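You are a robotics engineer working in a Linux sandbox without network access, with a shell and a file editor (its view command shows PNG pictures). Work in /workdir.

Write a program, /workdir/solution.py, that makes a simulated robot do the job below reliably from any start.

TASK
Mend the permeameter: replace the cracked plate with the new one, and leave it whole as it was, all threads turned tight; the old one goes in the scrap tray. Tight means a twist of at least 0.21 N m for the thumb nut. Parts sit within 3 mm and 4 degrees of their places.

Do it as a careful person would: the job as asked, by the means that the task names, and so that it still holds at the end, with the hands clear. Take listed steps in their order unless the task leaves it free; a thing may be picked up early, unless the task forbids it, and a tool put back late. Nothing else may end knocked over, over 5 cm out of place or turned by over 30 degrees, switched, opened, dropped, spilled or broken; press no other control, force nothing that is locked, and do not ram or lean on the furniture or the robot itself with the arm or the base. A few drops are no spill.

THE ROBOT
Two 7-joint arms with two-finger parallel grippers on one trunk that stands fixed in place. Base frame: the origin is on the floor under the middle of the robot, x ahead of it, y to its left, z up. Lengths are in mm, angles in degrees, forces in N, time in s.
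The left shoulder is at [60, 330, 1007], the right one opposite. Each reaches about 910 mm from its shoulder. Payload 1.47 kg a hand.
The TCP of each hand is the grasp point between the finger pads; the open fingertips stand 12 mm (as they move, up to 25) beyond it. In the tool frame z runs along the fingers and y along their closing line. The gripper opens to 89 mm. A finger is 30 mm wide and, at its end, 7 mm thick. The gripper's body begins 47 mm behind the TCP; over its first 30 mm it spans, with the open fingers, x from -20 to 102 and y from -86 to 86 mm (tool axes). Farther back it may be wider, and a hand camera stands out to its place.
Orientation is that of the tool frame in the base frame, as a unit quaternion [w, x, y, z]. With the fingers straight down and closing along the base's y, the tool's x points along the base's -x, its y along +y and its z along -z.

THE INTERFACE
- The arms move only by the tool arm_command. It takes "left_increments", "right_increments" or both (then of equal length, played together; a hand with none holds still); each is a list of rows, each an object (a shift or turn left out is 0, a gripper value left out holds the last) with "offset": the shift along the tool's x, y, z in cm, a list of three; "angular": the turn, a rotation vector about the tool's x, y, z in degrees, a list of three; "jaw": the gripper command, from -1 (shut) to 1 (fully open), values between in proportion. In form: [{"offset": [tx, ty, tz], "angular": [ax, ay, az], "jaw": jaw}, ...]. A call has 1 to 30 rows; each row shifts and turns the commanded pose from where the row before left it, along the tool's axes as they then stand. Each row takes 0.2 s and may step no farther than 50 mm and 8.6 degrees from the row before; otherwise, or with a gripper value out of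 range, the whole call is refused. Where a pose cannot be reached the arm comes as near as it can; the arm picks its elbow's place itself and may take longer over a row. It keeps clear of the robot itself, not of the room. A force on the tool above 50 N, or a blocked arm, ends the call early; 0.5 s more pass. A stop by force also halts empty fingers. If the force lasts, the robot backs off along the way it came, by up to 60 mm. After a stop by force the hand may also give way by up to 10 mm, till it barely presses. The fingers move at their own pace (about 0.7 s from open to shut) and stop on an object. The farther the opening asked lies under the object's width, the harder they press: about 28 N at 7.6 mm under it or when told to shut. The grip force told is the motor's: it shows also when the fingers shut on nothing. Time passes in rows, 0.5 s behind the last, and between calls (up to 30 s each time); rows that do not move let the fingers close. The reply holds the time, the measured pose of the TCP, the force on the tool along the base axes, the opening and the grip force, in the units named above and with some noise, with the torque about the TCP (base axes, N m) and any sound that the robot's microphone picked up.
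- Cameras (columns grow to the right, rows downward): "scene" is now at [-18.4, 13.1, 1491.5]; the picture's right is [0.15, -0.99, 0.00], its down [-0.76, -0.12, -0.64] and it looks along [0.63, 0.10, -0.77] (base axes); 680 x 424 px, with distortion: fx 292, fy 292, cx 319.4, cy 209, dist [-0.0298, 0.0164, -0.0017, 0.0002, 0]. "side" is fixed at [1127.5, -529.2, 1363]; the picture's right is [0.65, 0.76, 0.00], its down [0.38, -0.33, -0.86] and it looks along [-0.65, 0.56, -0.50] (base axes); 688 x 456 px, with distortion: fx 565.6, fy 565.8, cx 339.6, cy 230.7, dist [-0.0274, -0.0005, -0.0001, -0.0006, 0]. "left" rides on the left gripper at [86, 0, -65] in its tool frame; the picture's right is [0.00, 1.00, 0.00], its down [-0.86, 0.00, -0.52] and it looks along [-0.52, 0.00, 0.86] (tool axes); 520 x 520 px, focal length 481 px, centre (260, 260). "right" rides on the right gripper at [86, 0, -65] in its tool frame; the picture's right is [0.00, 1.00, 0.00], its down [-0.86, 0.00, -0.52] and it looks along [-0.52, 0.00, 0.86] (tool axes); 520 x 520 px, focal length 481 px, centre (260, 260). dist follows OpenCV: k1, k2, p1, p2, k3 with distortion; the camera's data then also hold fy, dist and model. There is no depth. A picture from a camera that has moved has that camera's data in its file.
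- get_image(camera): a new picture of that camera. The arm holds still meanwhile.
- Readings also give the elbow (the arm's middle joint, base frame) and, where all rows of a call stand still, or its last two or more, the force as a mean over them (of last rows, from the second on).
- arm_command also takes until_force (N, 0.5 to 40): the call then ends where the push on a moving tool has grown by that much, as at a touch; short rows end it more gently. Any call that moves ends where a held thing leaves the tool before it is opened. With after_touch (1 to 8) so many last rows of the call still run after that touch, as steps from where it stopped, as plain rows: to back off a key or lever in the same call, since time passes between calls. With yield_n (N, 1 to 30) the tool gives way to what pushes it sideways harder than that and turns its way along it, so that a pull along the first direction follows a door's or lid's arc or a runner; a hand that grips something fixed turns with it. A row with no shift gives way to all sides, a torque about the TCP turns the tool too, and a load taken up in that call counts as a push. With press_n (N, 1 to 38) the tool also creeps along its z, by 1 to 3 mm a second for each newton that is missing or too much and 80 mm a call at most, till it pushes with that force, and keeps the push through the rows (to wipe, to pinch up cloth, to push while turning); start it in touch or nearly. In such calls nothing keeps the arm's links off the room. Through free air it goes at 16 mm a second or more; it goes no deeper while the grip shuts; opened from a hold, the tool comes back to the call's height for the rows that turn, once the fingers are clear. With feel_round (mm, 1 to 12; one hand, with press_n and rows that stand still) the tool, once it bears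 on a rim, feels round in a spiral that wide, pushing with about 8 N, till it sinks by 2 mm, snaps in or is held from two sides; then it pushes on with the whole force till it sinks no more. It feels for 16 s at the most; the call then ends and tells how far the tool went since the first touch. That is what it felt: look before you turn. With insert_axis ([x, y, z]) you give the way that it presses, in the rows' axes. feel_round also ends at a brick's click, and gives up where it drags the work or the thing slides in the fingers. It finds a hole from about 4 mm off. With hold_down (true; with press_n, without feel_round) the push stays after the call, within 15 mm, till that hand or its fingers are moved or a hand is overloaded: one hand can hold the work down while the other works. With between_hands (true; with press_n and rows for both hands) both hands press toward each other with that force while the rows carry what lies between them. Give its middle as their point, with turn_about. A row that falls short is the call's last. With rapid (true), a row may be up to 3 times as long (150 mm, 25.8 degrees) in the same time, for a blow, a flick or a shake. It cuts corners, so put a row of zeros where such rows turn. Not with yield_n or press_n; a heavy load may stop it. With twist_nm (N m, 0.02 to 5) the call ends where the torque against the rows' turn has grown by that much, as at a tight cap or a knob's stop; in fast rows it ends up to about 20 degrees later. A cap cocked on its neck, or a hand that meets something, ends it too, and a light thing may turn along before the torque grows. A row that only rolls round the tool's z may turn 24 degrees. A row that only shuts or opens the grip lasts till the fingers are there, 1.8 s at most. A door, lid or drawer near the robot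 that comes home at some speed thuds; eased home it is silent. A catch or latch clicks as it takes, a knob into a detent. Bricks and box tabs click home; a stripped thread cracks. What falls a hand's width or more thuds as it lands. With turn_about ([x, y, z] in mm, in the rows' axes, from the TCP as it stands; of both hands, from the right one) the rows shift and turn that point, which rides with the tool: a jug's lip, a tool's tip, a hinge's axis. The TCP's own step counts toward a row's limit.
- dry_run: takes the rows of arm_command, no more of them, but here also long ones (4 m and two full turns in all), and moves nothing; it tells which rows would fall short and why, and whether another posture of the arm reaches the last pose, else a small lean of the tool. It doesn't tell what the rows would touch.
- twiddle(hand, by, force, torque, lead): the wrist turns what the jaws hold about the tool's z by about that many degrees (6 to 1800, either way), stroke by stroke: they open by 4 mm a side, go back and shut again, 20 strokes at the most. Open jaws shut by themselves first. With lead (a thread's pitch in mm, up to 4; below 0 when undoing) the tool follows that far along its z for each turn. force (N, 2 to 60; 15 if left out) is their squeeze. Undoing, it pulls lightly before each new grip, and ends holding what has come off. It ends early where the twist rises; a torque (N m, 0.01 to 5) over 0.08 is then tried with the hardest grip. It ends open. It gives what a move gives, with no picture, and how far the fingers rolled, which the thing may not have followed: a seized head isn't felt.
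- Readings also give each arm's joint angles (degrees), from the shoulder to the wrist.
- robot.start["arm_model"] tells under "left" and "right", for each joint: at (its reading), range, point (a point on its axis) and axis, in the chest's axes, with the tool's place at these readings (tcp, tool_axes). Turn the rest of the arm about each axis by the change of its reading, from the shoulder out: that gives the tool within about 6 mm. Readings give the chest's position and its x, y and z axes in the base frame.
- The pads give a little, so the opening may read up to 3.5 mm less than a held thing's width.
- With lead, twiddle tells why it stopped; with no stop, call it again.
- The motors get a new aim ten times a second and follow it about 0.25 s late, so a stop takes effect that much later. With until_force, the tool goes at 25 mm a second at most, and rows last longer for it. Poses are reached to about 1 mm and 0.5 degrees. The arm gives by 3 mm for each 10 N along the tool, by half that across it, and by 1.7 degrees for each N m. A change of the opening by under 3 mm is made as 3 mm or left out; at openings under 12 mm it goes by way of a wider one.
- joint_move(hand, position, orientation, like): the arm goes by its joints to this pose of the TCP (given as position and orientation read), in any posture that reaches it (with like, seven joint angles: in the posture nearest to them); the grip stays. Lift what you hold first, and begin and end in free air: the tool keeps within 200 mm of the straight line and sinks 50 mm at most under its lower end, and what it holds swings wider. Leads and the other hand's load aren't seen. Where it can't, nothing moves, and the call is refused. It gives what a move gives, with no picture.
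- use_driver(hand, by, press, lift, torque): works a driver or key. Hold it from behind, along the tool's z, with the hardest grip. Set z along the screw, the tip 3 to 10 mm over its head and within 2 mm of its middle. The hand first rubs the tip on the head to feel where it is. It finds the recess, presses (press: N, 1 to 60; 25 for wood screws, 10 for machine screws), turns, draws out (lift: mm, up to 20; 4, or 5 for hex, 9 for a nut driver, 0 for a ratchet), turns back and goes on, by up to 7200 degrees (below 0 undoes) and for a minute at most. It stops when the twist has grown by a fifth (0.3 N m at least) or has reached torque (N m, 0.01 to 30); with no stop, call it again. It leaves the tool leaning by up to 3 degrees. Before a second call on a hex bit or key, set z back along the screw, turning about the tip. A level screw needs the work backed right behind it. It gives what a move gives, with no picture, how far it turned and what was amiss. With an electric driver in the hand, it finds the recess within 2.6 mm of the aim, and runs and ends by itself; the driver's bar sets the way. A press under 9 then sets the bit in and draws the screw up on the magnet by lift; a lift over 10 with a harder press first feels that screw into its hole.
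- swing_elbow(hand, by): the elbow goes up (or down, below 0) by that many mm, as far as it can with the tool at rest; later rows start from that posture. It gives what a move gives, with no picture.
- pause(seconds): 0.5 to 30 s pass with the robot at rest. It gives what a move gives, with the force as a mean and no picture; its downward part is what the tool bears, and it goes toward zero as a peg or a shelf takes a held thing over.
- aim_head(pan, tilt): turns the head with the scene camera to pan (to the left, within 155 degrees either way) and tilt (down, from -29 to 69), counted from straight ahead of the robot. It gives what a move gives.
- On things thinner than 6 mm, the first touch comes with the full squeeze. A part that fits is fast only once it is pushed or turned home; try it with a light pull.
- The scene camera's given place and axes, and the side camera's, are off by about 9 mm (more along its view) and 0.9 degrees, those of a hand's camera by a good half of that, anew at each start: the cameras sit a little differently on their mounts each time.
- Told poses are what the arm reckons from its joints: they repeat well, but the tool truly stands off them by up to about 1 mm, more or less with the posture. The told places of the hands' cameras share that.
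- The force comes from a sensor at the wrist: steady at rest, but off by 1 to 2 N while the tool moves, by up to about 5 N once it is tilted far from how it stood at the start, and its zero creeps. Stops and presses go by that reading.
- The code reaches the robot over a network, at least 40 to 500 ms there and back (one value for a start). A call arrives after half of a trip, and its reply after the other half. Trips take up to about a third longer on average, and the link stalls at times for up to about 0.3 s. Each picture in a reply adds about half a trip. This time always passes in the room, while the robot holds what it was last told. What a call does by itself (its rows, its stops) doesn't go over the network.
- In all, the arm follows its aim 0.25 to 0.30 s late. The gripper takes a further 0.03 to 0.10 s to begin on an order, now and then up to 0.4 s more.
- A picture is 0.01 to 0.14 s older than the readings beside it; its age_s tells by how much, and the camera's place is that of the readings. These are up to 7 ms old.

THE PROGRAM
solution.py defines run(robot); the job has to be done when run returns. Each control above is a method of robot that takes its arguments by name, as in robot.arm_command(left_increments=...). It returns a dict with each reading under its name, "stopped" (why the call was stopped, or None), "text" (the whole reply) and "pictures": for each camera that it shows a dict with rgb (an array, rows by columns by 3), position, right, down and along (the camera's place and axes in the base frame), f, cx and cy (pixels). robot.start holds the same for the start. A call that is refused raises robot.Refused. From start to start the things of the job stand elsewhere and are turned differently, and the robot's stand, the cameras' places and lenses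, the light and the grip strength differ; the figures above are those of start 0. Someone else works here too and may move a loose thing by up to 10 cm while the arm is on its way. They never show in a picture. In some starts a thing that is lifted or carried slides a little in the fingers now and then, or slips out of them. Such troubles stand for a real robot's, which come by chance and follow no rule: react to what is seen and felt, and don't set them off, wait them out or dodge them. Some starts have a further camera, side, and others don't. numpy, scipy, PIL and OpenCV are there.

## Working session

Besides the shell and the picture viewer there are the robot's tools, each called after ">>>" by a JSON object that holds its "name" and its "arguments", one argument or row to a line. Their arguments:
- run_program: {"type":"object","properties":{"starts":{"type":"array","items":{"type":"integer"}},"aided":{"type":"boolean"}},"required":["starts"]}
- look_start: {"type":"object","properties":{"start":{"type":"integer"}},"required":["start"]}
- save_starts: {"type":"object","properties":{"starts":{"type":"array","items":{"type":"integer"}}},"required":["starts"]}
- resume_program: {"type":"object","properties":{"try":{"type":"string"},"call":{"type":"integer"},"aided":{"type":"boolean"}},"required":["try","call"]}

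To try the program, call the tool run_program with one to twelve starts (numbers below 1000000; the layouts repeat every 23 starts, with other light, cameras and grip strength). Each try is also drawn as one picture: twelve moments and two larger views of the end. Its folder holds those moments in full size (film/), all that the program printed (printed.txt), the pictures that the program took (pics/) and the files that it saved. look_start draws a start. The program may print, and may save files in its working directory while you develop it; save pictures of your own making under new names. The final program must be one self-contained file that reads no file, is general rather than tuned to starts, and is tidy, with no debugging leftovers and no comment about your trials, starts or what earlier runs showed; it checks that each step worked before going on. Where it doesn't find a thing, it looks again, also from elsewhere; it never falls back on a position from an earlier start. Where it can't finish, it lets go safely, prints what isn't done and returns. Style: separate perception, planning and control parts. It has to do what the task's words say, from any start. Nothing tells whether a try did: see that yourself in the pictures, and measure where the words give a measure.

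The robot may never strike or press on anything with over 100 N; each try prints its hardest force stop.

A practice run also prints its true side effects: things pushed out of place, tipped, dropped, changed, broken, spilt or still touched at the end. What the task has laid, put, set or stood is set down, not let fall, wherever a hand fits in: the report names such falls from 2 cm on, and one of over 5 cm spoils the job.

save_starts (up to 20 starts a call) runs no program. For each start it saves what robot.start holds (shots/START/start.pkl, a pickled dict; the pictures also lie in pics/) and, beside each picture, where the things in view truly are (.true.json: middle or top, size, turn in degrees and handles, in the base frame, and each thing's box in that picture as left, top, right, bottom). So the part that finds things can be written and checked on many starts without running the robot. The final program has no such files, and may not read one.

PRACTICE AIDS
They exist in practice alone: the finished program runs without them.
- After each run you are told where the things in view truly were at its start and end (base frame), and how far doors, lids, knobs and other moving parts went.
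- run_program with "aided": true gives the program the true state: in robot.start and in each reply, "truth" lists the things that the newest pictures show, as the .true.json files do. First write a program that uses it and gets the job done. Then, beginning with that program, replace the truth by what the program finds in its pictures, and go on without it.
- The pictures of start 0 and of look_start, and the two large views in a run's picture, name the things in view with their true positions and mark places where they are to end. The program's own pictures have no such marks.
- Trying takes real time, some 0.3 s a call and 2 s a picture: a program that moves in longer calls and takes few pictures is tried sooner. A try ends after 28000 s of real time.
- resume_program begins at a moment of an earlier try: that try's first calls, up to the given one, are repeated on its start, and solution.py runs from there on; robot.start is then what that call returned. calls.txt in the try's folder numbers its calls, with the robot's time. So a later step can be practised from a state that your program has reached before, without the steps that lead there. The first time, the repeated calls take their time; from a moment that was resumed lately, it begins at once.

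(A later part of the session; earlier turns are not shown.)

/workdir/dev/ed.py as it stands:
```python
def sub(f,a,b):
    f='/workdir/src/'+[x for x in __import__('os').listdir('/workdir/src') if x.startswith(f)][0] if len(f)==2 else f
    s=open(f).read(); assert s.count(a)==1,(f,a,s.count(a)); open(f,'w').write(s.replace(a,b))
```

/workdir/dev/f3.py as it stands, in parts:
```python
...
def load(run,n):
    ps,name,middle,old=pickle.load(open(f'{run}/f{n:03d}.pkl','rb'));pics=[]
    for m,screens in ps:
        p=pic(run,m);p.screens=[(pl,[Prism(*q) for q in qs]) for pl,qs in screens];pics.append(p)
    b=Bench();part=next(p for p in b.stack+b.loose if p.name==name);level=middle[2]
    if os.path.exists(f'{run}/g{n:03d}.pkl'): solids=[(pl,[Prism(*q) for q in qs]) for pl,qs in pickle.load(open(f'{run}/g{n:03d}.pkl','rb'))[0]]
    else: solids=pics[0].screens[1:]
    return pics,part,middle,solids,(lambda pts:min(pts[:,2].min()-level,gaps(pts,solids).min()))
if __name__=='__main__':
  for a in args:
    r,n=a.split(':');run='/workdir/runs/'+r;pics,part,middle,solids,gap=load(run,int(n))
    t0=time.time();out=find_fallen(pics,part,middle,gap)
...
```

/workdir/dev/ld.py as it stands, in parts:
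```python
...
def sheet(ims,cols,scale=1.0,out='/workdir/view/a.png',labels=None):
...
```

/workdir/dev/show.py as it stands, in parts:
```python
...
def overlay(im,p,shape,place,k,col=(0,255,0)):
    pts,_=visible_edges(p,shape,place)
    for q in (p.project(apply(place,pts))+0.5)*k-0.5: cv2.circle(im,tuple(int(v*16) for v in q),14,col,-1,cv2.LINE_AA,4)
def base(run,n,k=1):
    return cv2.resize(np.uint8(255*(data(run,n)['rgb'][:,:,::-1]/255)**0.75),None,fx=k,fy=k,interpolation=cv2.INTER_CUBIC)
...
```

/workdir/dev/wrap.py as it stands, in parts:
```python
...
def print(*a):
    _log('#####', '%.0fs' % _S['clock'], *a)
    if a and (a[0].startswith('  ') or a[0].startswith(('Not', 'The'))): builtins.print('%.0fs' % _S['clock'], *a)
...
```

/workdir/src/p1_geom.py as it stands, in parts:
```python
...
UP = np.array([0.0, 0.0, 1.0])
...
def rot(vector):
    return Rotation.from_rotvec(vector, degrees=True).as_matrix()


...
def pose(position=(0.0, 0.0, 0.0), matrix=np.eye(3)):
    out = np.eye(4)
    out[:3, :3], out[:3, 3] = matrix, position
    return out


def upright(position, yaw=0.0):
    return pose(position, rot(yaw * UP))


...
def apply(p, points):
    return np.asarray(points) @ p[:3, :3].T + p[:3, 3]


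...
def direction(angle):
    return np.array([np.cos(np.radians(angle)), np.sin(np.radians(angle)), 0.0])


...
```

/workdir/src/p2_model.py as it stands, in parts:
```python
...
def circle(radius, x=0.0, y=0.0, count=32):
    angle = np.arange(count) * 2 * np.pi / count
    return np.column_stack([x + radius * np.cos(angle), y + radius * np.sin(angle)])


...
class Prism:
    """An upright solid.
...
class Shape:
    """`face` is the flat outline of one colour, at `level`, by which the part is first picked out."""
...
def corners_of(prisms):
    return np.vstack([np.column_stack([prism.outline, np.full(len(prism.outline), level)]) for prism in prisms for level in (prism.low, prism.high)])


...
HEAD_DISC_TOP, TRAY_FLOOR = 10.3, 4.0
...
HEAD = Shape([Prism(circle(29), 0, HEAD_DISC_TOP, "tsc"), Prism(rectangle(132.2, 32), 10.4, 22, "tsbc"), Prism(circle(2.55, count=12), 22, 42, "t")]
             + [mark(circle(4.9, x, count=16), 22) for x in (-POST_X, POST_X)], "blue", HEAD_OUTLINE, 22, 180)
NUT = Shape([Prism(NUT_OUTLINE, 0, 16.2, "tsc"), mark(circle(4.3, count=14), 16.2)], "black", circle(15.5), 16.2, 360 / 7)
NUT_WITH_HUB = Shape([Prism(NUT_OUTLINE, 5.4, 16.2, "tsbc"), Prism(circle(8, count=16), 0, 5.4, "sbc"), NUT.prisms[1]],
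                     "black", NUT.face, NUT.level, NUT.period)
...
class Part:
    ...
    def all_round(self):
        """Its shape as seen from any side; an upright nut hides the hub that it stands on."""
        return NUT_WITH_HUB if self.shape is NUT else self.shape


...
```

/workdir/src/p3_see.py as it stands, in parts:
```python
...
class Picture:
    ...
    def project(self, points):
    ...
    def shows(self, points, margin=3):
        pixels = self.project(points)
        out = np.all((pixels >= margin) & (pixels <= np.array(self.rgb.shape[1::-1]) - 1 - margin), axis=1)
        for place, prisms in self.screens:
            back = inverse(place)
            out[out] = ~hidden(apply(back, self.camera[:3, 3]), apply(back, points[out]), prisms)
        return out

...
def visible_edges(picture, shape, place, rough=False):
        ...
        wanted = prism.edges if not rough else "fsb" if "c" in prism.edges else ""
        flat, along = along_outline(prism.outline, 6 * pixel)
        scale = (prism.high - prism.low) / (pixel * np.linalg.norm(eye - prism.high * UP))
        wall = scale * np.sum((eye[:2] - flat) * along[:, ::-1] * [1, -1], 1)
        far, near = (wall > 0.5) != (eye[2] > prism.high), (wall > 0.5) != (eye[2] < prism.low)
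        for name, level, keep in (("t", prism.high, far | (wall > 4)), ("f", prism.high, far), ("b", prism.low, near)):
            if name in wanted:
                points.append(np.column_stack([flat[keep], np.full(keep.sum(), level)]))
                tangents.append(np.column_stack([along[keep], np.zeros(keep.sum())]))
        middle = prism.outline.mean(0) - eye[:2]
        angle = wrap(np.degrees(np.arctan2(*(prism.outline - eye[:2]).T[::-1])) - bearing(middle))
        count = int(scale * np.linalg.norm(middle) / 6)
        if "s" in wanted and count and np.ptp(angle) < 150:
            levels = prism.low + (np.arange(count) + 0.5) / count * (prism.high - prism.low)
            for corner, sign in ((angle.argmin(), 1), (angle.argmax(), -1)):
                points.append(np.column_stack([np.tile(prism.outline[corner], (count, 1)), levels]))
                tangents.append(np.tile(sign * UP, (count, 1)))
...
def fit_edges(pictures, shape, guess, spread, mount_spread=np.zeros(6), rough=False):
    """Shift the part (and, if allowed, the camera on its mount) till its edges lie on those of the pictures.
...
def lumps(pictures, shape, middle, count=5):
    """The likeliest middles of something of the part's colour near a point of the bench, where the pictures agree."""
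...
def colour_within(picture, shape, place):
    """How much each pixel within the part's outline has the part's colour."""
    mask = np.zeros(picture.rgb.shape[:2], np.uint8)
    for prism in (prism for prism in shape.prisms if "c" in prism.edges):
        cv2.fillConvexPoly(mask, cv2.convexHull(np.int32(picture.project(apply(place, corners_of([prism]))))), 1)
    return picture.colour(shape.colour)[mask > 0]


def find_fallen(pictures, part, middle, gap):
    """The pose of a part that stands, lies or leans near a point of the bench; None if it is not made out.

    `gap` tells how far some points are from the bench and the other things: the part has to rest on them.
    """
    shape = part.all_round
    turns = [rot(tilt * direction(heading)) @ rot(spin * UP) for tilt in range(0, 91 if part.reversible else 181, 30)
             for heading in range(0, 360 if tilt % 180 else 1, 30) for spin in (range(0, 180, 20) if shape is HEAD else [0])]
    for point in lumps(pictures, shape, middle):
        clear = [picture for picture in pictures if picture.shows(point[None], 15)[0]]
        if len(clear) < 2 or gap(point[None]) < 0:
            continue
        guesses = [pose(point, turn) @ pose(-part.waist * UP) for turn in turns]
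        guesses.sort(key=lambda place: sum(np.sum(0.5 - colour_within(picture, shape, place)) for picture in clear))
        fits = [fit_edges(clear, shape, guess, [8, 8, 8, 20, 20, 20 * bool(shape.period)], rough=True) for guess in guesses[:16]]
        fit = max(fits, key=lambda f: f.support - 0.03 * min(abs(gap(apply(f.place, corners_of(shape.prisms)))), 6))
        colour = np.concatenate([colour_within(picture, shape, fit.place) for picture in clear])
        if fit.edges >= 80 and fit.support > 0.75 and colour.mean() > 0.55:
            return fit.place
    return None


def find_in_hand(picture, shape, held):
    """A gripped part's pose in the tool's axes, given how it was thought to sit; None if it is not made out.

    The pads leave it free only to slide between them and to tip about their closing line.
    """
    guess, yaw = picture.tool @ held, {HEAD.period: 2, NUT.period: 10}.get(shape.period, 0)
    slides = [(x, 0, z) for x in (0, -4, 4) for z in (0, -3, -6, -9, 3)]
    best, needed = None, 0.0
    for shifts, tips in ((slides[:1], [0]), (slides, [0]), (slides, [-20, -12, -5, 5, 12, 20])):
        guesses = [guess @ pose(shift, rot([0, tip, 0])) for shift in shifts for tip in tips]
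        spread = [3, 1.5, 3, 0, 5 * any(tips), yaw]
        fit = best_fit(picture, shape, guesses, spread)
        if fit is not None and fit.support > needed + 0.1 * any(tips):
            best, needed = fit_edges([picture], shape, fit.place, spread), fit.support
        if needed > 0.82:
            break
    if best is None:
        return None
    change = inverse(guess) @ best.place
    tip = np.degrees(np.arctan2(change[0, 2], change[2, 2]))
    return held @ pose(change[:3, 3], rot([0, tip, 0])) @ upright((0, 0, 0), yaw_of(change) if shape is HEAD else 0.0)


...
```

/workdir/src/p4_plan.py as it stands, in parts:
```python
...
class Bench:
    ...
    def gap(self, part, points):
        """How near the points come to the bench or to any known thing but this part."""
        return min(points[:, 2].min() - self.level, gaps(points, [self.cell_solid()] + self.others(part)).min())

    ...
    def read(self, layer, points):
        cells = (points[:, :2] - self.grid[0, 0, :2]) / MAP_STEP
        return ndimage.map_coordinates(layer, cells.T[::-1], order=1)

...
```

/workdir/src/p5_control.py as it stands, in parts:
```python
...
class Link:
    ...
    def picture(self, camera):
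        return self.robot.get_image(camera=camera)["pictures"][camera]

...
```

View /workdir/view/a.png

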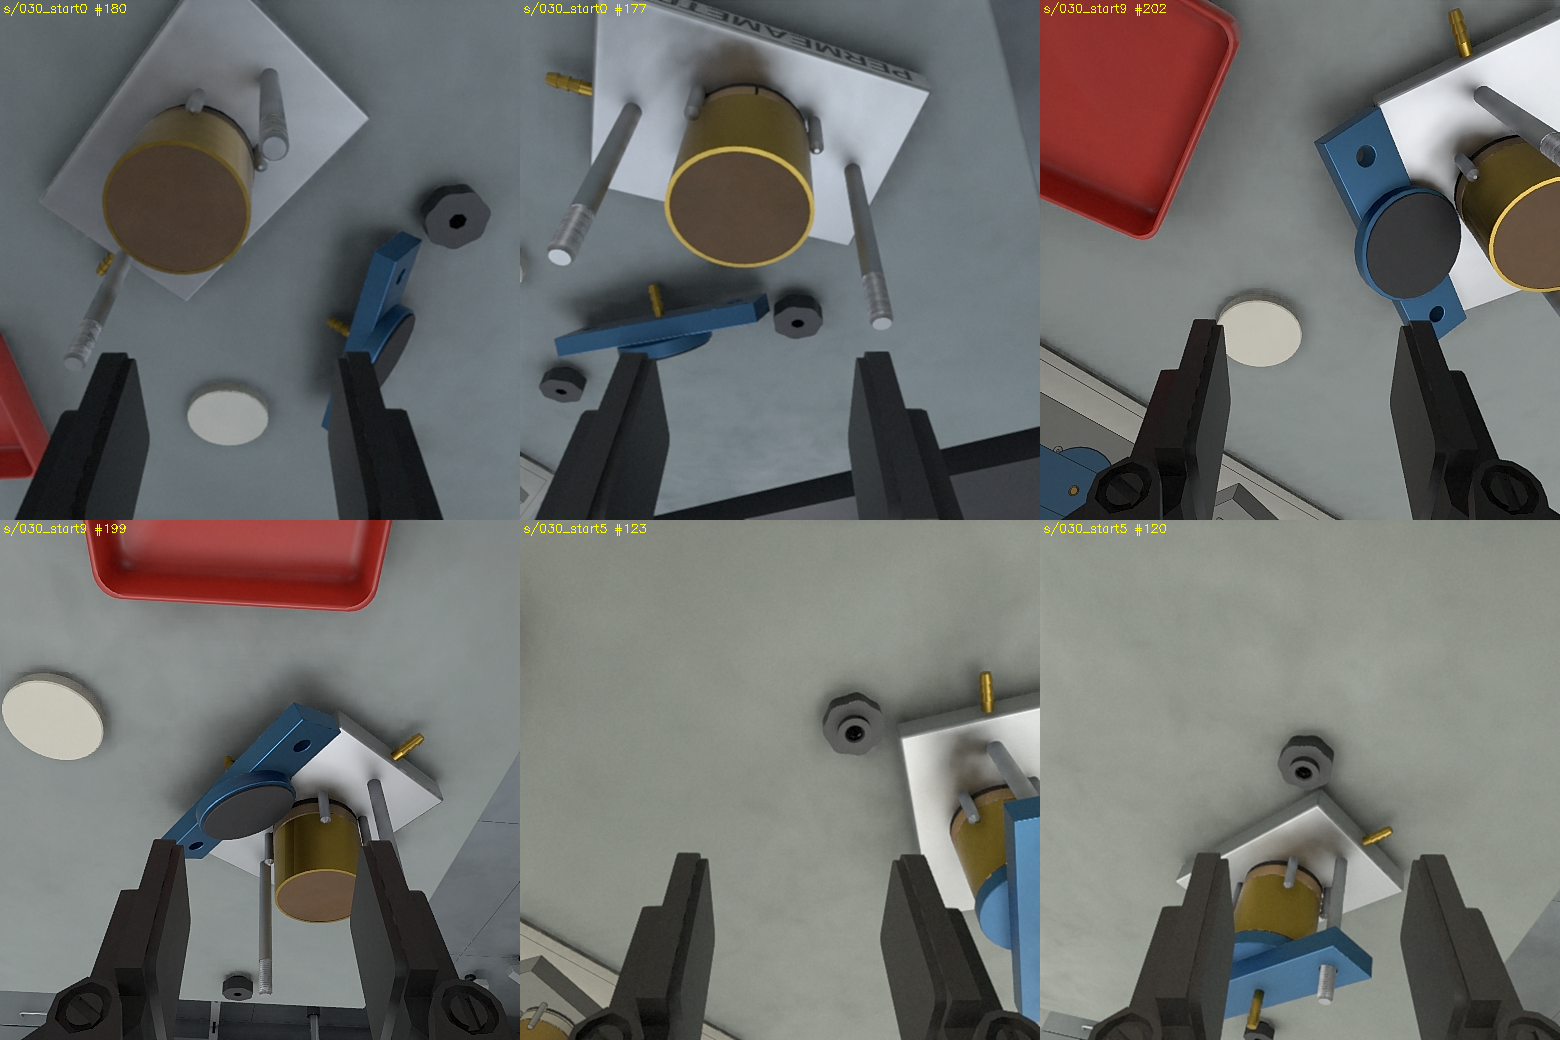

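```bash
cd /workdir; cat > /tmp/e.py <<'E'
exec(open('/workdir/dev/ed.py').read())
sub('p2', '''NUT = Shape([''', '''HEAD_WITH_GASKET = Shape([Prism(circle(27), 0, 2, "b"), Prism(circle(29), 2, HEAD_DISC_TOP, "tsb"), *HEAD.prisms[1:]],
                         "blue", HEAD.face, HEAD.level, HEAD.period)
NUT = Shape([''')
sub('p2', '''        """Its shape as seen from any side; an upright nut hides the hub that it stands on."""
        return NUT_WITH_HUB if self.shape is NUT else self.shape''', '''        """Its shape as seen from any side; upright, the nut and the head hide what they stand on."""
        return {NUT: NUT_WITH_HUB, HEAD: HEAD_WITH_GASKET}.get(self.shape, self.shape)''')
s=open('/workdir/src/p3_see.py').read()
a=s.index('    shape = part.all_round\n');b=s.index('def find_in_hand(')
s=s[:a]+'''    shape, spread = part.all_round, [8, 8, 8, 20, 20, 20 * bool(part.shape.period)]
    spins = range(0, 180, 20) if part.shape is HEAD else [0]
    for point in lumps(pictures, shape, middle):
        clear = [picture for picture in pictures if picture.shows(point[None], 15)[0]]
        if len(clear) < 2 or gap(point[None]) < 0:
            continue
        fits = []
        for tilt in range(0, 91 if part.reversible else 181, 30):
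            guesses = [pose(point, rot(tilt * direction(heading))) @ upright(-part.waist * UP, spin)
                       for heading in range(0, 360 if tilt % 180 else 1, 30) for spin in spins]
            guesses.sort(key=lambda place: sum(np.sum(0.5 - colour_within(picture, shape, place)) for picture in clear))
            fits += [fit_edges(clear, shape, guess, spread, rough=True) for guess in guesses[:4]]
        fit = max(fits, key=lambda f: f.support - 0.03 * min(abs(gap(apply(f.place, corners_of(shape.prisms)))), 8))
        colour = np.concatenate([colour_within(picture, shape, fit.place) for picture in clear])
        if fit.edges >= 80 and fit.support > 0.75 and colour.mean() > 0.5:
            return fit.place
    return None


'''+s[b:]
open('/workdir/src/p3_see.py','w').write(s)
E
python /tmp/e.py; (python dev/f3.py $(awk 'NR%2' /tmp/cases.txt) > /tmp/a.txt & python dev/f3.py $(awk 'NR%2==0' /tmp/cases.txt) > /tmp/b.txt; wait); cat /tmp/a.txt /tmp/b.txt | sort -k2,3
```

```text
030_start10:280 cracked plate tilt 25 true 26 err [ 0.51  0.69 -0.4 ] gap -0.6 2s
030_start11:327 cracked plate tilt 1 true 0 err [-0.5  -0.36 -0.19] gap 0.7 2s
030_start4:287 cracked plate tilt 0 true 0 err [ 0.17 -0.56 -0.69] gap 0.1 2s
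030_start7:295 cracked plate tilt 26 true 27 err [-0.3   0.25 -1.1 ] gap 0.8 2s
030_start0:180 head NONE [([515.0, 65.0, 755.0], 129), ([515.0, 65.0, 755.0], 129)] [540.33   4.2  738.09]
030_start1:159 head NONE [([599.0, -58.0, 755.0], 129), ([599.0, -58.0, 755.0], 129)] [619.91 -55.18 739.13]
030_start2:194 head NONE [([529.0, 102.0, 755.0], 129), ([529.0, 102.0, 755.0], 129)] [555.52  90.23 740.28]
030_start6:158 head NONE [([747.0, 393.0, 755.0], 129), ([747.0, 393.0, 755.0], 129)] [699.4  318.83 738.63]
030_start9:202 head NONE [([658.0, 122.0, 760.0], 155), ([658.0, 122.0, 760.0], 155)] [673.13 112.12 739.2 ]
030_start3:160 head tilt 0 true 0 err [ 0.29 -0.41 -1.13] gap -0.3 8s
030_start7:163 head tilt 5 true 5 err [-0.76 -0.54 -1.06] gap -0.5 8s
030_start10:197 soil ring tilt 0 true 180 err [ 0.64  0.68 -1.1 ] gap 0.1 3s
030_start11:240 soil ring tilt 90 true 90 err [-0.06 -0.43 -0.56] gap 0.2 2s
030_start11:277 soil ring tilt 0 true 0 err [ 0.01 -0.43 -0.76] gap 0.0 2s
030_start4:198 soil ring tilt 90 true 90 err [-0.02 -0.4  -0.74] gap -0.4 3s
030_start4:235 soil ring tilt 0 true 180 err [-0.14 -0.44 -0.5 ] gap -0.2 2s
030_start7:206 soil ring tilt 89 true 90 err [ 0.19 -0.12 -0.78] gap 0.1 3s
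030_start7:243 soil ring tilt 0 true 0 err [ 0.6  -0.39 -1.26] gap -0.3 2s
030_start9:1580 soil ring tilt 103 true 103 err [-0.38 -0.1  -0.8 ] gap 1.1 2s
030_start9:1617 soil ring tilt 0 true 0 err [ 0.11 -0.05 -0.99] gap -0.2 2s
030_start0:137 thumb nut tilt 0 true 0 err [-1.06 -0.81 -1.55] gap 0.3 4s
030_start10:118 thumb nut tilt 0 true 0 err [ 0.07 -0.03 -1.51] gap -0.4 5s
030_start11:162 thumb nut tilt 1 true 0 err [-0.34 -0.31 -0.67] gap 0.1 4s
030_start1:116 thumb nut tilt 0 true 0 err [ 1.07 -0.44 -1.04] gap -0.2 6s
030_start2:113 thumb nut tilt 0 true 0 err [-0.45 -1.92  0.17] gap 0.3 4s
030_start3:117 thumb nut tilt 1 true 0 err [-0.52  0.21 -1.62] gap -0.7 4s
030_start4:120 thumb nut tilt 0 true 0 err [ 0.33 -1.26 -0.67] gap -0.3 6s
030_start5:123 thumb nut tilt 0 true 180 err [ 0.39 -0.95 -5.55] gap -5.1 4s
030_start6:115 thumb nut tilt 0 true 0 err [ 0.39 -1.67 -1.6 ] gap -0.3 11s
030_start7:120 thumb nut tilt 0 true 0 err [-0.58  0.38 -1.32] gap -0.4 4s
030_start8:117 thumb nut tilt 1 true 180 err [ 0.57  0.03 -5.75] gap -5.1 4s
030_start9:120 thumb nut tilt 140 true 138 err [ 0.58 -0.26 -0.66] gap -0.2 7s
```

```bash
cd /workdir; cat > dev/f4.py <<'E'
import sys
_a=sys.argv[1:]
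exec(open('/workdir/dev/f3.py').read().split("if __name__=='__main__':\n  for")[0])
ims=[];labs=[]
for a in _a:
    r,n=a.split(':');run='/workdir/runs/'+r;pics,part,middle,solids,gap=load(run,int(n))
    shape, spread = part.all_round, [8, 8, 8, 20, 20, 20 * bool(part.shape.period)]
    spins = range(0, 180, 20) if part.shape is HEAD else [0]
    for point in lumps(pics,shape,middle):
        clear=[p for p in pics if p.shows(point[None],15)[0]];print(a,'lump',point,len(clear),gap(point[None]))
        if len(clear)<2 or gap(point[None])<0: continue
        fits=[]
        for tilt in range(0, 91 if part.reversible else 181, 30):
            guesses = [pose(point, rot(tilt * direction(heading))) @ upright(-part.waist * UP, spin) for heading in range(0, 360 if tilt % 180 else 1, 30) for spin in spins]
            guesses.sort(key=lambda place: sum(np.sum(0.5 - colour_within(picture, shape, place)) for picture in clear))
            fs=[fit_edges(clear, shape, guess, spread, rough=True) for guess in guesses[:4]];fits+=fs
            print('  ',tilt,' | '.join('t%3.0f s%.2f g%5.1f c%.2f'%(np.degrees(np.arccos(f.place[2,2])),f.support,gap(apply(f.place,corners_of(shape.prisms))),np.concatenate([colour_within(p,shape,f.place) for p in clear]).mean()) for f in fs))
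        f=max([f for f in fits if f.place[2,2]<0],key=lambda f:f.support)
        for p in clear[-3:]:
            k=4 if part.shape is NUT else 2
            im=base(run,pics_n[pics.index(p)] if 0 else [m for m,_ in pickle.load(open(f'{run}/f{int(n):03d}.pkl','rb'))[0]][pics.index(p)],k);overlay(im,p,shape,f.place,k)
            c=np.clip((p.project(point[None])[0]*k).astype(int),250,520*k-250);ims.append(im[c[1]-250:c[1]+250,c[0]-250:c[0]+250]);labs.append(a)
        break
sheet(ims,3,labels=labs)
E
python dev/f4.py 030_start5:123 030_start2:194 030_start9:202
```

```text
030_start5:123 lump [718.32  85.71 749.49] 8 10.003862986571676
   0 t  0 s0.89 g -5.1 c0.95
   30 t  0 s0.89 g -5.1 c0.95 | t  0 s0.89 g -5.1 c0.95 | t  0 s0.89 g -5.1 c0.95 | t  0 s0.89 g -5.1 c0.95
   60 t 13 s0.68 g -5.7 c0.94 | t  3 s0.77 g -5.9 c0.94 | t 19 s0.59 g -5.3 c0.93 | t 11 s0.59 g -4.4 c0.93
   90 t 27 s0.43 g-18.0 c0.85 | t 32 s0.46 g-10.3 c0.90 | t 32 s0.41 g-12.3 c0.93 | t 27 s0.43 g-15.2 c0.84
   120 t 72 s0.46 g-21.3 c0.81 | t 63 s0.48 g-21.0 c0.86 | t 37 s0.39 g-10.4 c0.81 | t 60 s0.39 g-23.2 c0.90
   150 t 91 s0.23 g-11.3 c0.17 | t 89 s0.29 g -7.9 c0.19 | t135 s0.35 g  3.6 c0.67 | t109 s0.28 g-10.7 c0.49
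   180 t155 s0.22 g 12.1 c0.48
030_start2:194 lump [529.53  88.83 763.91] 8 23.631052062994854
   0 t 52 s0.69 g-13.5 c0.76 | t 52 s0.61 g-13.3 c0.75 | t 54 s0.47 g-13.1 c0.75 | t 56 s0.24 g  1.0 c0.37
   30 t 52 s0.69 g-13.4 c0.75 | t 52 s0.69 g-13.3 c0.75 | t 52 s0.69 g-13.4 c0.75 | t 52 s0.69 g-13.4 c0.75
   60 t 52 s0.69 g-13.4 c0.75 | t 52 s0.69 g-13.4 c0.75 | t 52 s0.69 g-13.5 c0.75 | t 78 s0.28 g-12.0 c0.60
   90 t103 s0.29 g-15.9 c0.68 | t 52 s0.69 g-13.1 c0.75 | t 52 s0.58 g-14.4 c0.75 | t 94 s0.28 g -6.1 c0.67
   120 t111 s0.31 g-26.4 c0.62 | t106 s0.32 g -6.6 c0.69 | t111 s0.30 g-38.4 c0.48 | t 80 s0.27 g-25.5 c0.25
   150 t 94 s0.29 g-15.4 c0.51 | t 83 s0.20 g-23.7 c0.12 | t101 s0.18 g-25.3 c0.43 | t 79 s0.26 g-22.2 c0.48
   180 t104 s0.27 g 10.0 c0.32 | t160 s0.22 g-11.0 c0.32 | t 84 s0.17 g  7.7 c0.25 | t 98 s0.23 g  0.6 c0.29
030_start9:202 lump [673.24 143.41 771.04] 8 18.25025330681035
   0 t 27 s0.69 g -7.9 c0.63 | t 53 s0.25 g-11.3 c0.46 | t 26 s0.45 g -8.3 c0.54 | t 36 s0.23 g -0.2 c0.32
   30 t 26 s0.69 g -8.0 c0.63 | t 25 s0.36 g -1.6 c0.59 | t 35 s0.34 g -2.8 c0.53 | t 24 s0.30 g -1.0 c0.55
   60 t 48 s0.30 g -3.7 c0.58 | t 27 s0.69 g -7.7 c0.64 | t 65 s0.33 g-29.5 c0.51 | t 40 s0.29 g -0.7 c0.55
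   90 t 85 s0.31 g  7.2 c0.61 | t 64 s0.30 g-13.5 c0.55 | t 85 s0.24 g  7.1 c0.44 | t 66 s0.30 g-16.1 c0.44
   120 t 79 s0.19 g-18.8 c0.45 | t 84 s0.22 g -3.4 c0.49 | t 86 s0.25 g-43.2 c0.43 | t155 s0.19 g 14.9 c0.21
   150 t 93 s0.20 g-11.2 c0.36 | t148 s0.29 g  8.6 c0.25 | t113 s0.16 g-43.7 c0.09 | t147 s0.22 g -0.0 c0.19
   180 t156 s0.21 g 14.3 c0.18 | t151 s0.19 g -1.3 c0.06 | t156 s0.20 g 10.1 c0.15 | t170 s0.21 g  4.0 c0.20
```

View /workdir/view/a.png

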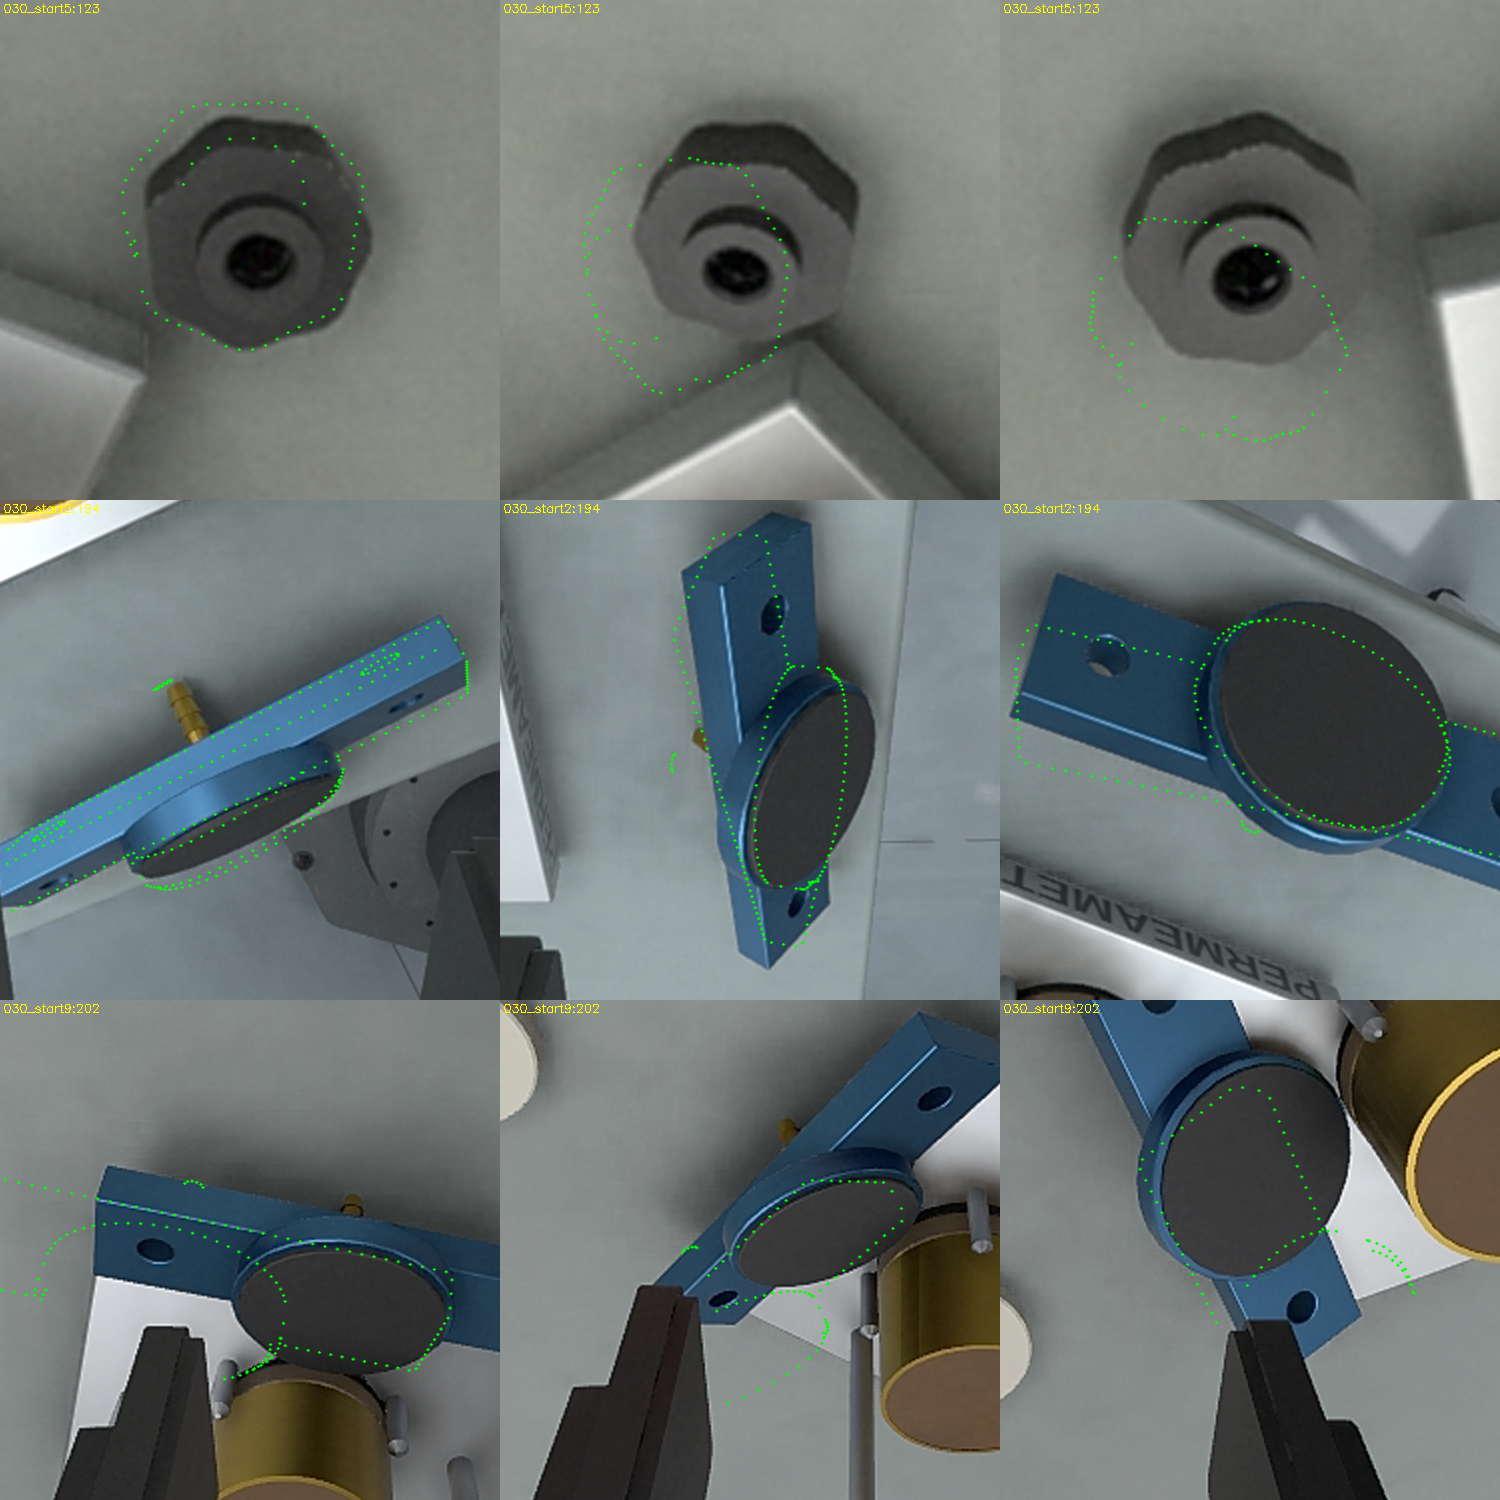

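```bash
cd /workdir; cat > /tmp/e.py <<'E'
exec(open('/workdir/dev/ed.py').read())
sub('p3', '''tangents.append(np.column_stack([along[keep], np.zeros(keep.sum())]))''', '''tangents.append(np.column_stack([along[keep], np.zeros(keep.sum())]) * np.sign(eye[2] - level))''')
E
python /tmp/e.py; python dev/f4.py 030_start5:123 030_start2:194 030_start9:202
```

```text
030_start5:123 lump [718.32  85.71 749.49] 8 10.003862986571676
   0 t  0 s0.89 g -5.1 c0.95
   30 t  0 s0.89 g -5.1 c0.95 | t  0 s0.89 g -5.1 c0.95 | t  0 s0.89 g -5.1 c0.95 | t  0 s0.89 g -5.1 c0.95
   60 t 13 s0.68 g -5.7 c0.94 | t  3 s0.77 g -5.9 c0.94 | t 19 s0.59 g -5.3 c0.93 | t  1 s0.55 g -8.4 c0.92
   90 t106 s0.55 g-11.4 c0.96 | t 71 s0.48 g-13.9 c0.96 | t 73 s0.49 g-11.9 c0.96 | t103 s0.46 g-11.8 c0.96
   120 t166 s0.73 g -2.2 c0.93 | t171 s0.82 g -1.2 c0.94 | t168 s0.81 g -2.1 c0.95 | t178 s0.91 g -0.2 c0.95
   150 t178 s0.91 g  0.1 c0.95 | t178 s0.91 g  0.1 c0.95 | t174 s0.86 g -0.9 c0.94 | t175 s0.88 g -0.5 c0.94
   180 t179 s0.90 g  0.2 c0.95
030_start2:194 lump [529.53  88.83 763.91] 8 23.631052062994854
   0 t 52 s0.69 g-13.5 c0.76 | t 52 s0.60 g-13.3 c0.75 | t 54 s0.47 g-13.3 c0.75 | t 61 s0.23 g  1.3 c0.32
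   30 t 52 s0.69 g-13.4 c0.75 | t 52 s0.69 g-13.3 c0.75 | t 52 s0.69 g-13.4 c0.75 | t 52 s0.69 g-13.4 c0.75
   60 t 52 s0.69 g-13.4 c0.75 | t 52 s0.69 g-13.4 c0.75 | t 59 s0.39 g-11.6 c0.73 | t 78 s0.26 g -8.6 c0.60
   90 t128 s0.76 g -0.8 c0.75 | t 65 s0.44 g-16.0 c0.73 | t 59 s0.50 g-15.7 c0.76 | t125 s0.52 g -2.5 c0.76
   120 t128 s0.97 g -0.8 c0.75 | t128 s0.97 g -0.8 c0.75 | t128 s0.96 g -0.8 c0.75 | t101 s0.30 g-16.0 c0.62
   150 t128 s0.97 g -0.8 c0.75 | t128 s0.97 g -0.8 c0.75 | t148 s0.31 g-11.9 c0.54 | t128 s0.97 g -0.8 c0.75
   180 t128 s0.64 g -0.8 c0.75 | t121 s0.32 g -1.2 c0.71 | t140 s0.34 g -4.3 c0.59 | t123 s0.27 g -0.3 c0.41
030_start9:202 lump [673.24 143.41 771.04] 8 18.25025330681035
   0 t 27 s0.69 g -7.9 c0.63 | t 53 s0.25 g-11.3 c0.46 | t 26 s0.45 g -8.3 c0.54 | t 36 s0.23 g -0.2 c0.32
   30 t 26 s0.69 g -8.0 c0.63 | t 25 s0.36 g -1.6 c0.59 | t 35 s0.34 g -2.8 c0.53 | t 24 s0.30 g -1.0 c0.55
   60 t 48 s0.30 g -3.7 c0.58 | t 27 s0.69 g -7.7 c0.64 | t 65 s0.34 g-28.8 c0.51 | t 40 s0.29 g -0.7 c0.55
   90 t 85 s0.34 g  6.9 c0.62 | t 96 s0.27 g  8.5 c0.62 | t 84 s0.23 g  6.6 c0.48 | t 66 s0.24 g -3.1 c0.44
   120 t150 s0.48 g  0.2 c0.60 | t154 s0.93 g  0.0 c0.63 | t115 s0.34 g-22.3 c0.53 | t153 s0.39 g -2.6 c0.60
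   150 t154 s0.94 g  0.0 c0.63 | t163 s0.45 g -2.2 c0.59 | t143 s0.32 g  0.4 c0.55 | t173 s0.46 g -1.2 c0.59
   180 t154 s0.94 g  0.1 c0.63 | t160 s0.24 g -2.2 c0.45 | t154 s0.36 g -0.7 c0.53 | t151 s0.22 g -3.4 c0.35
```

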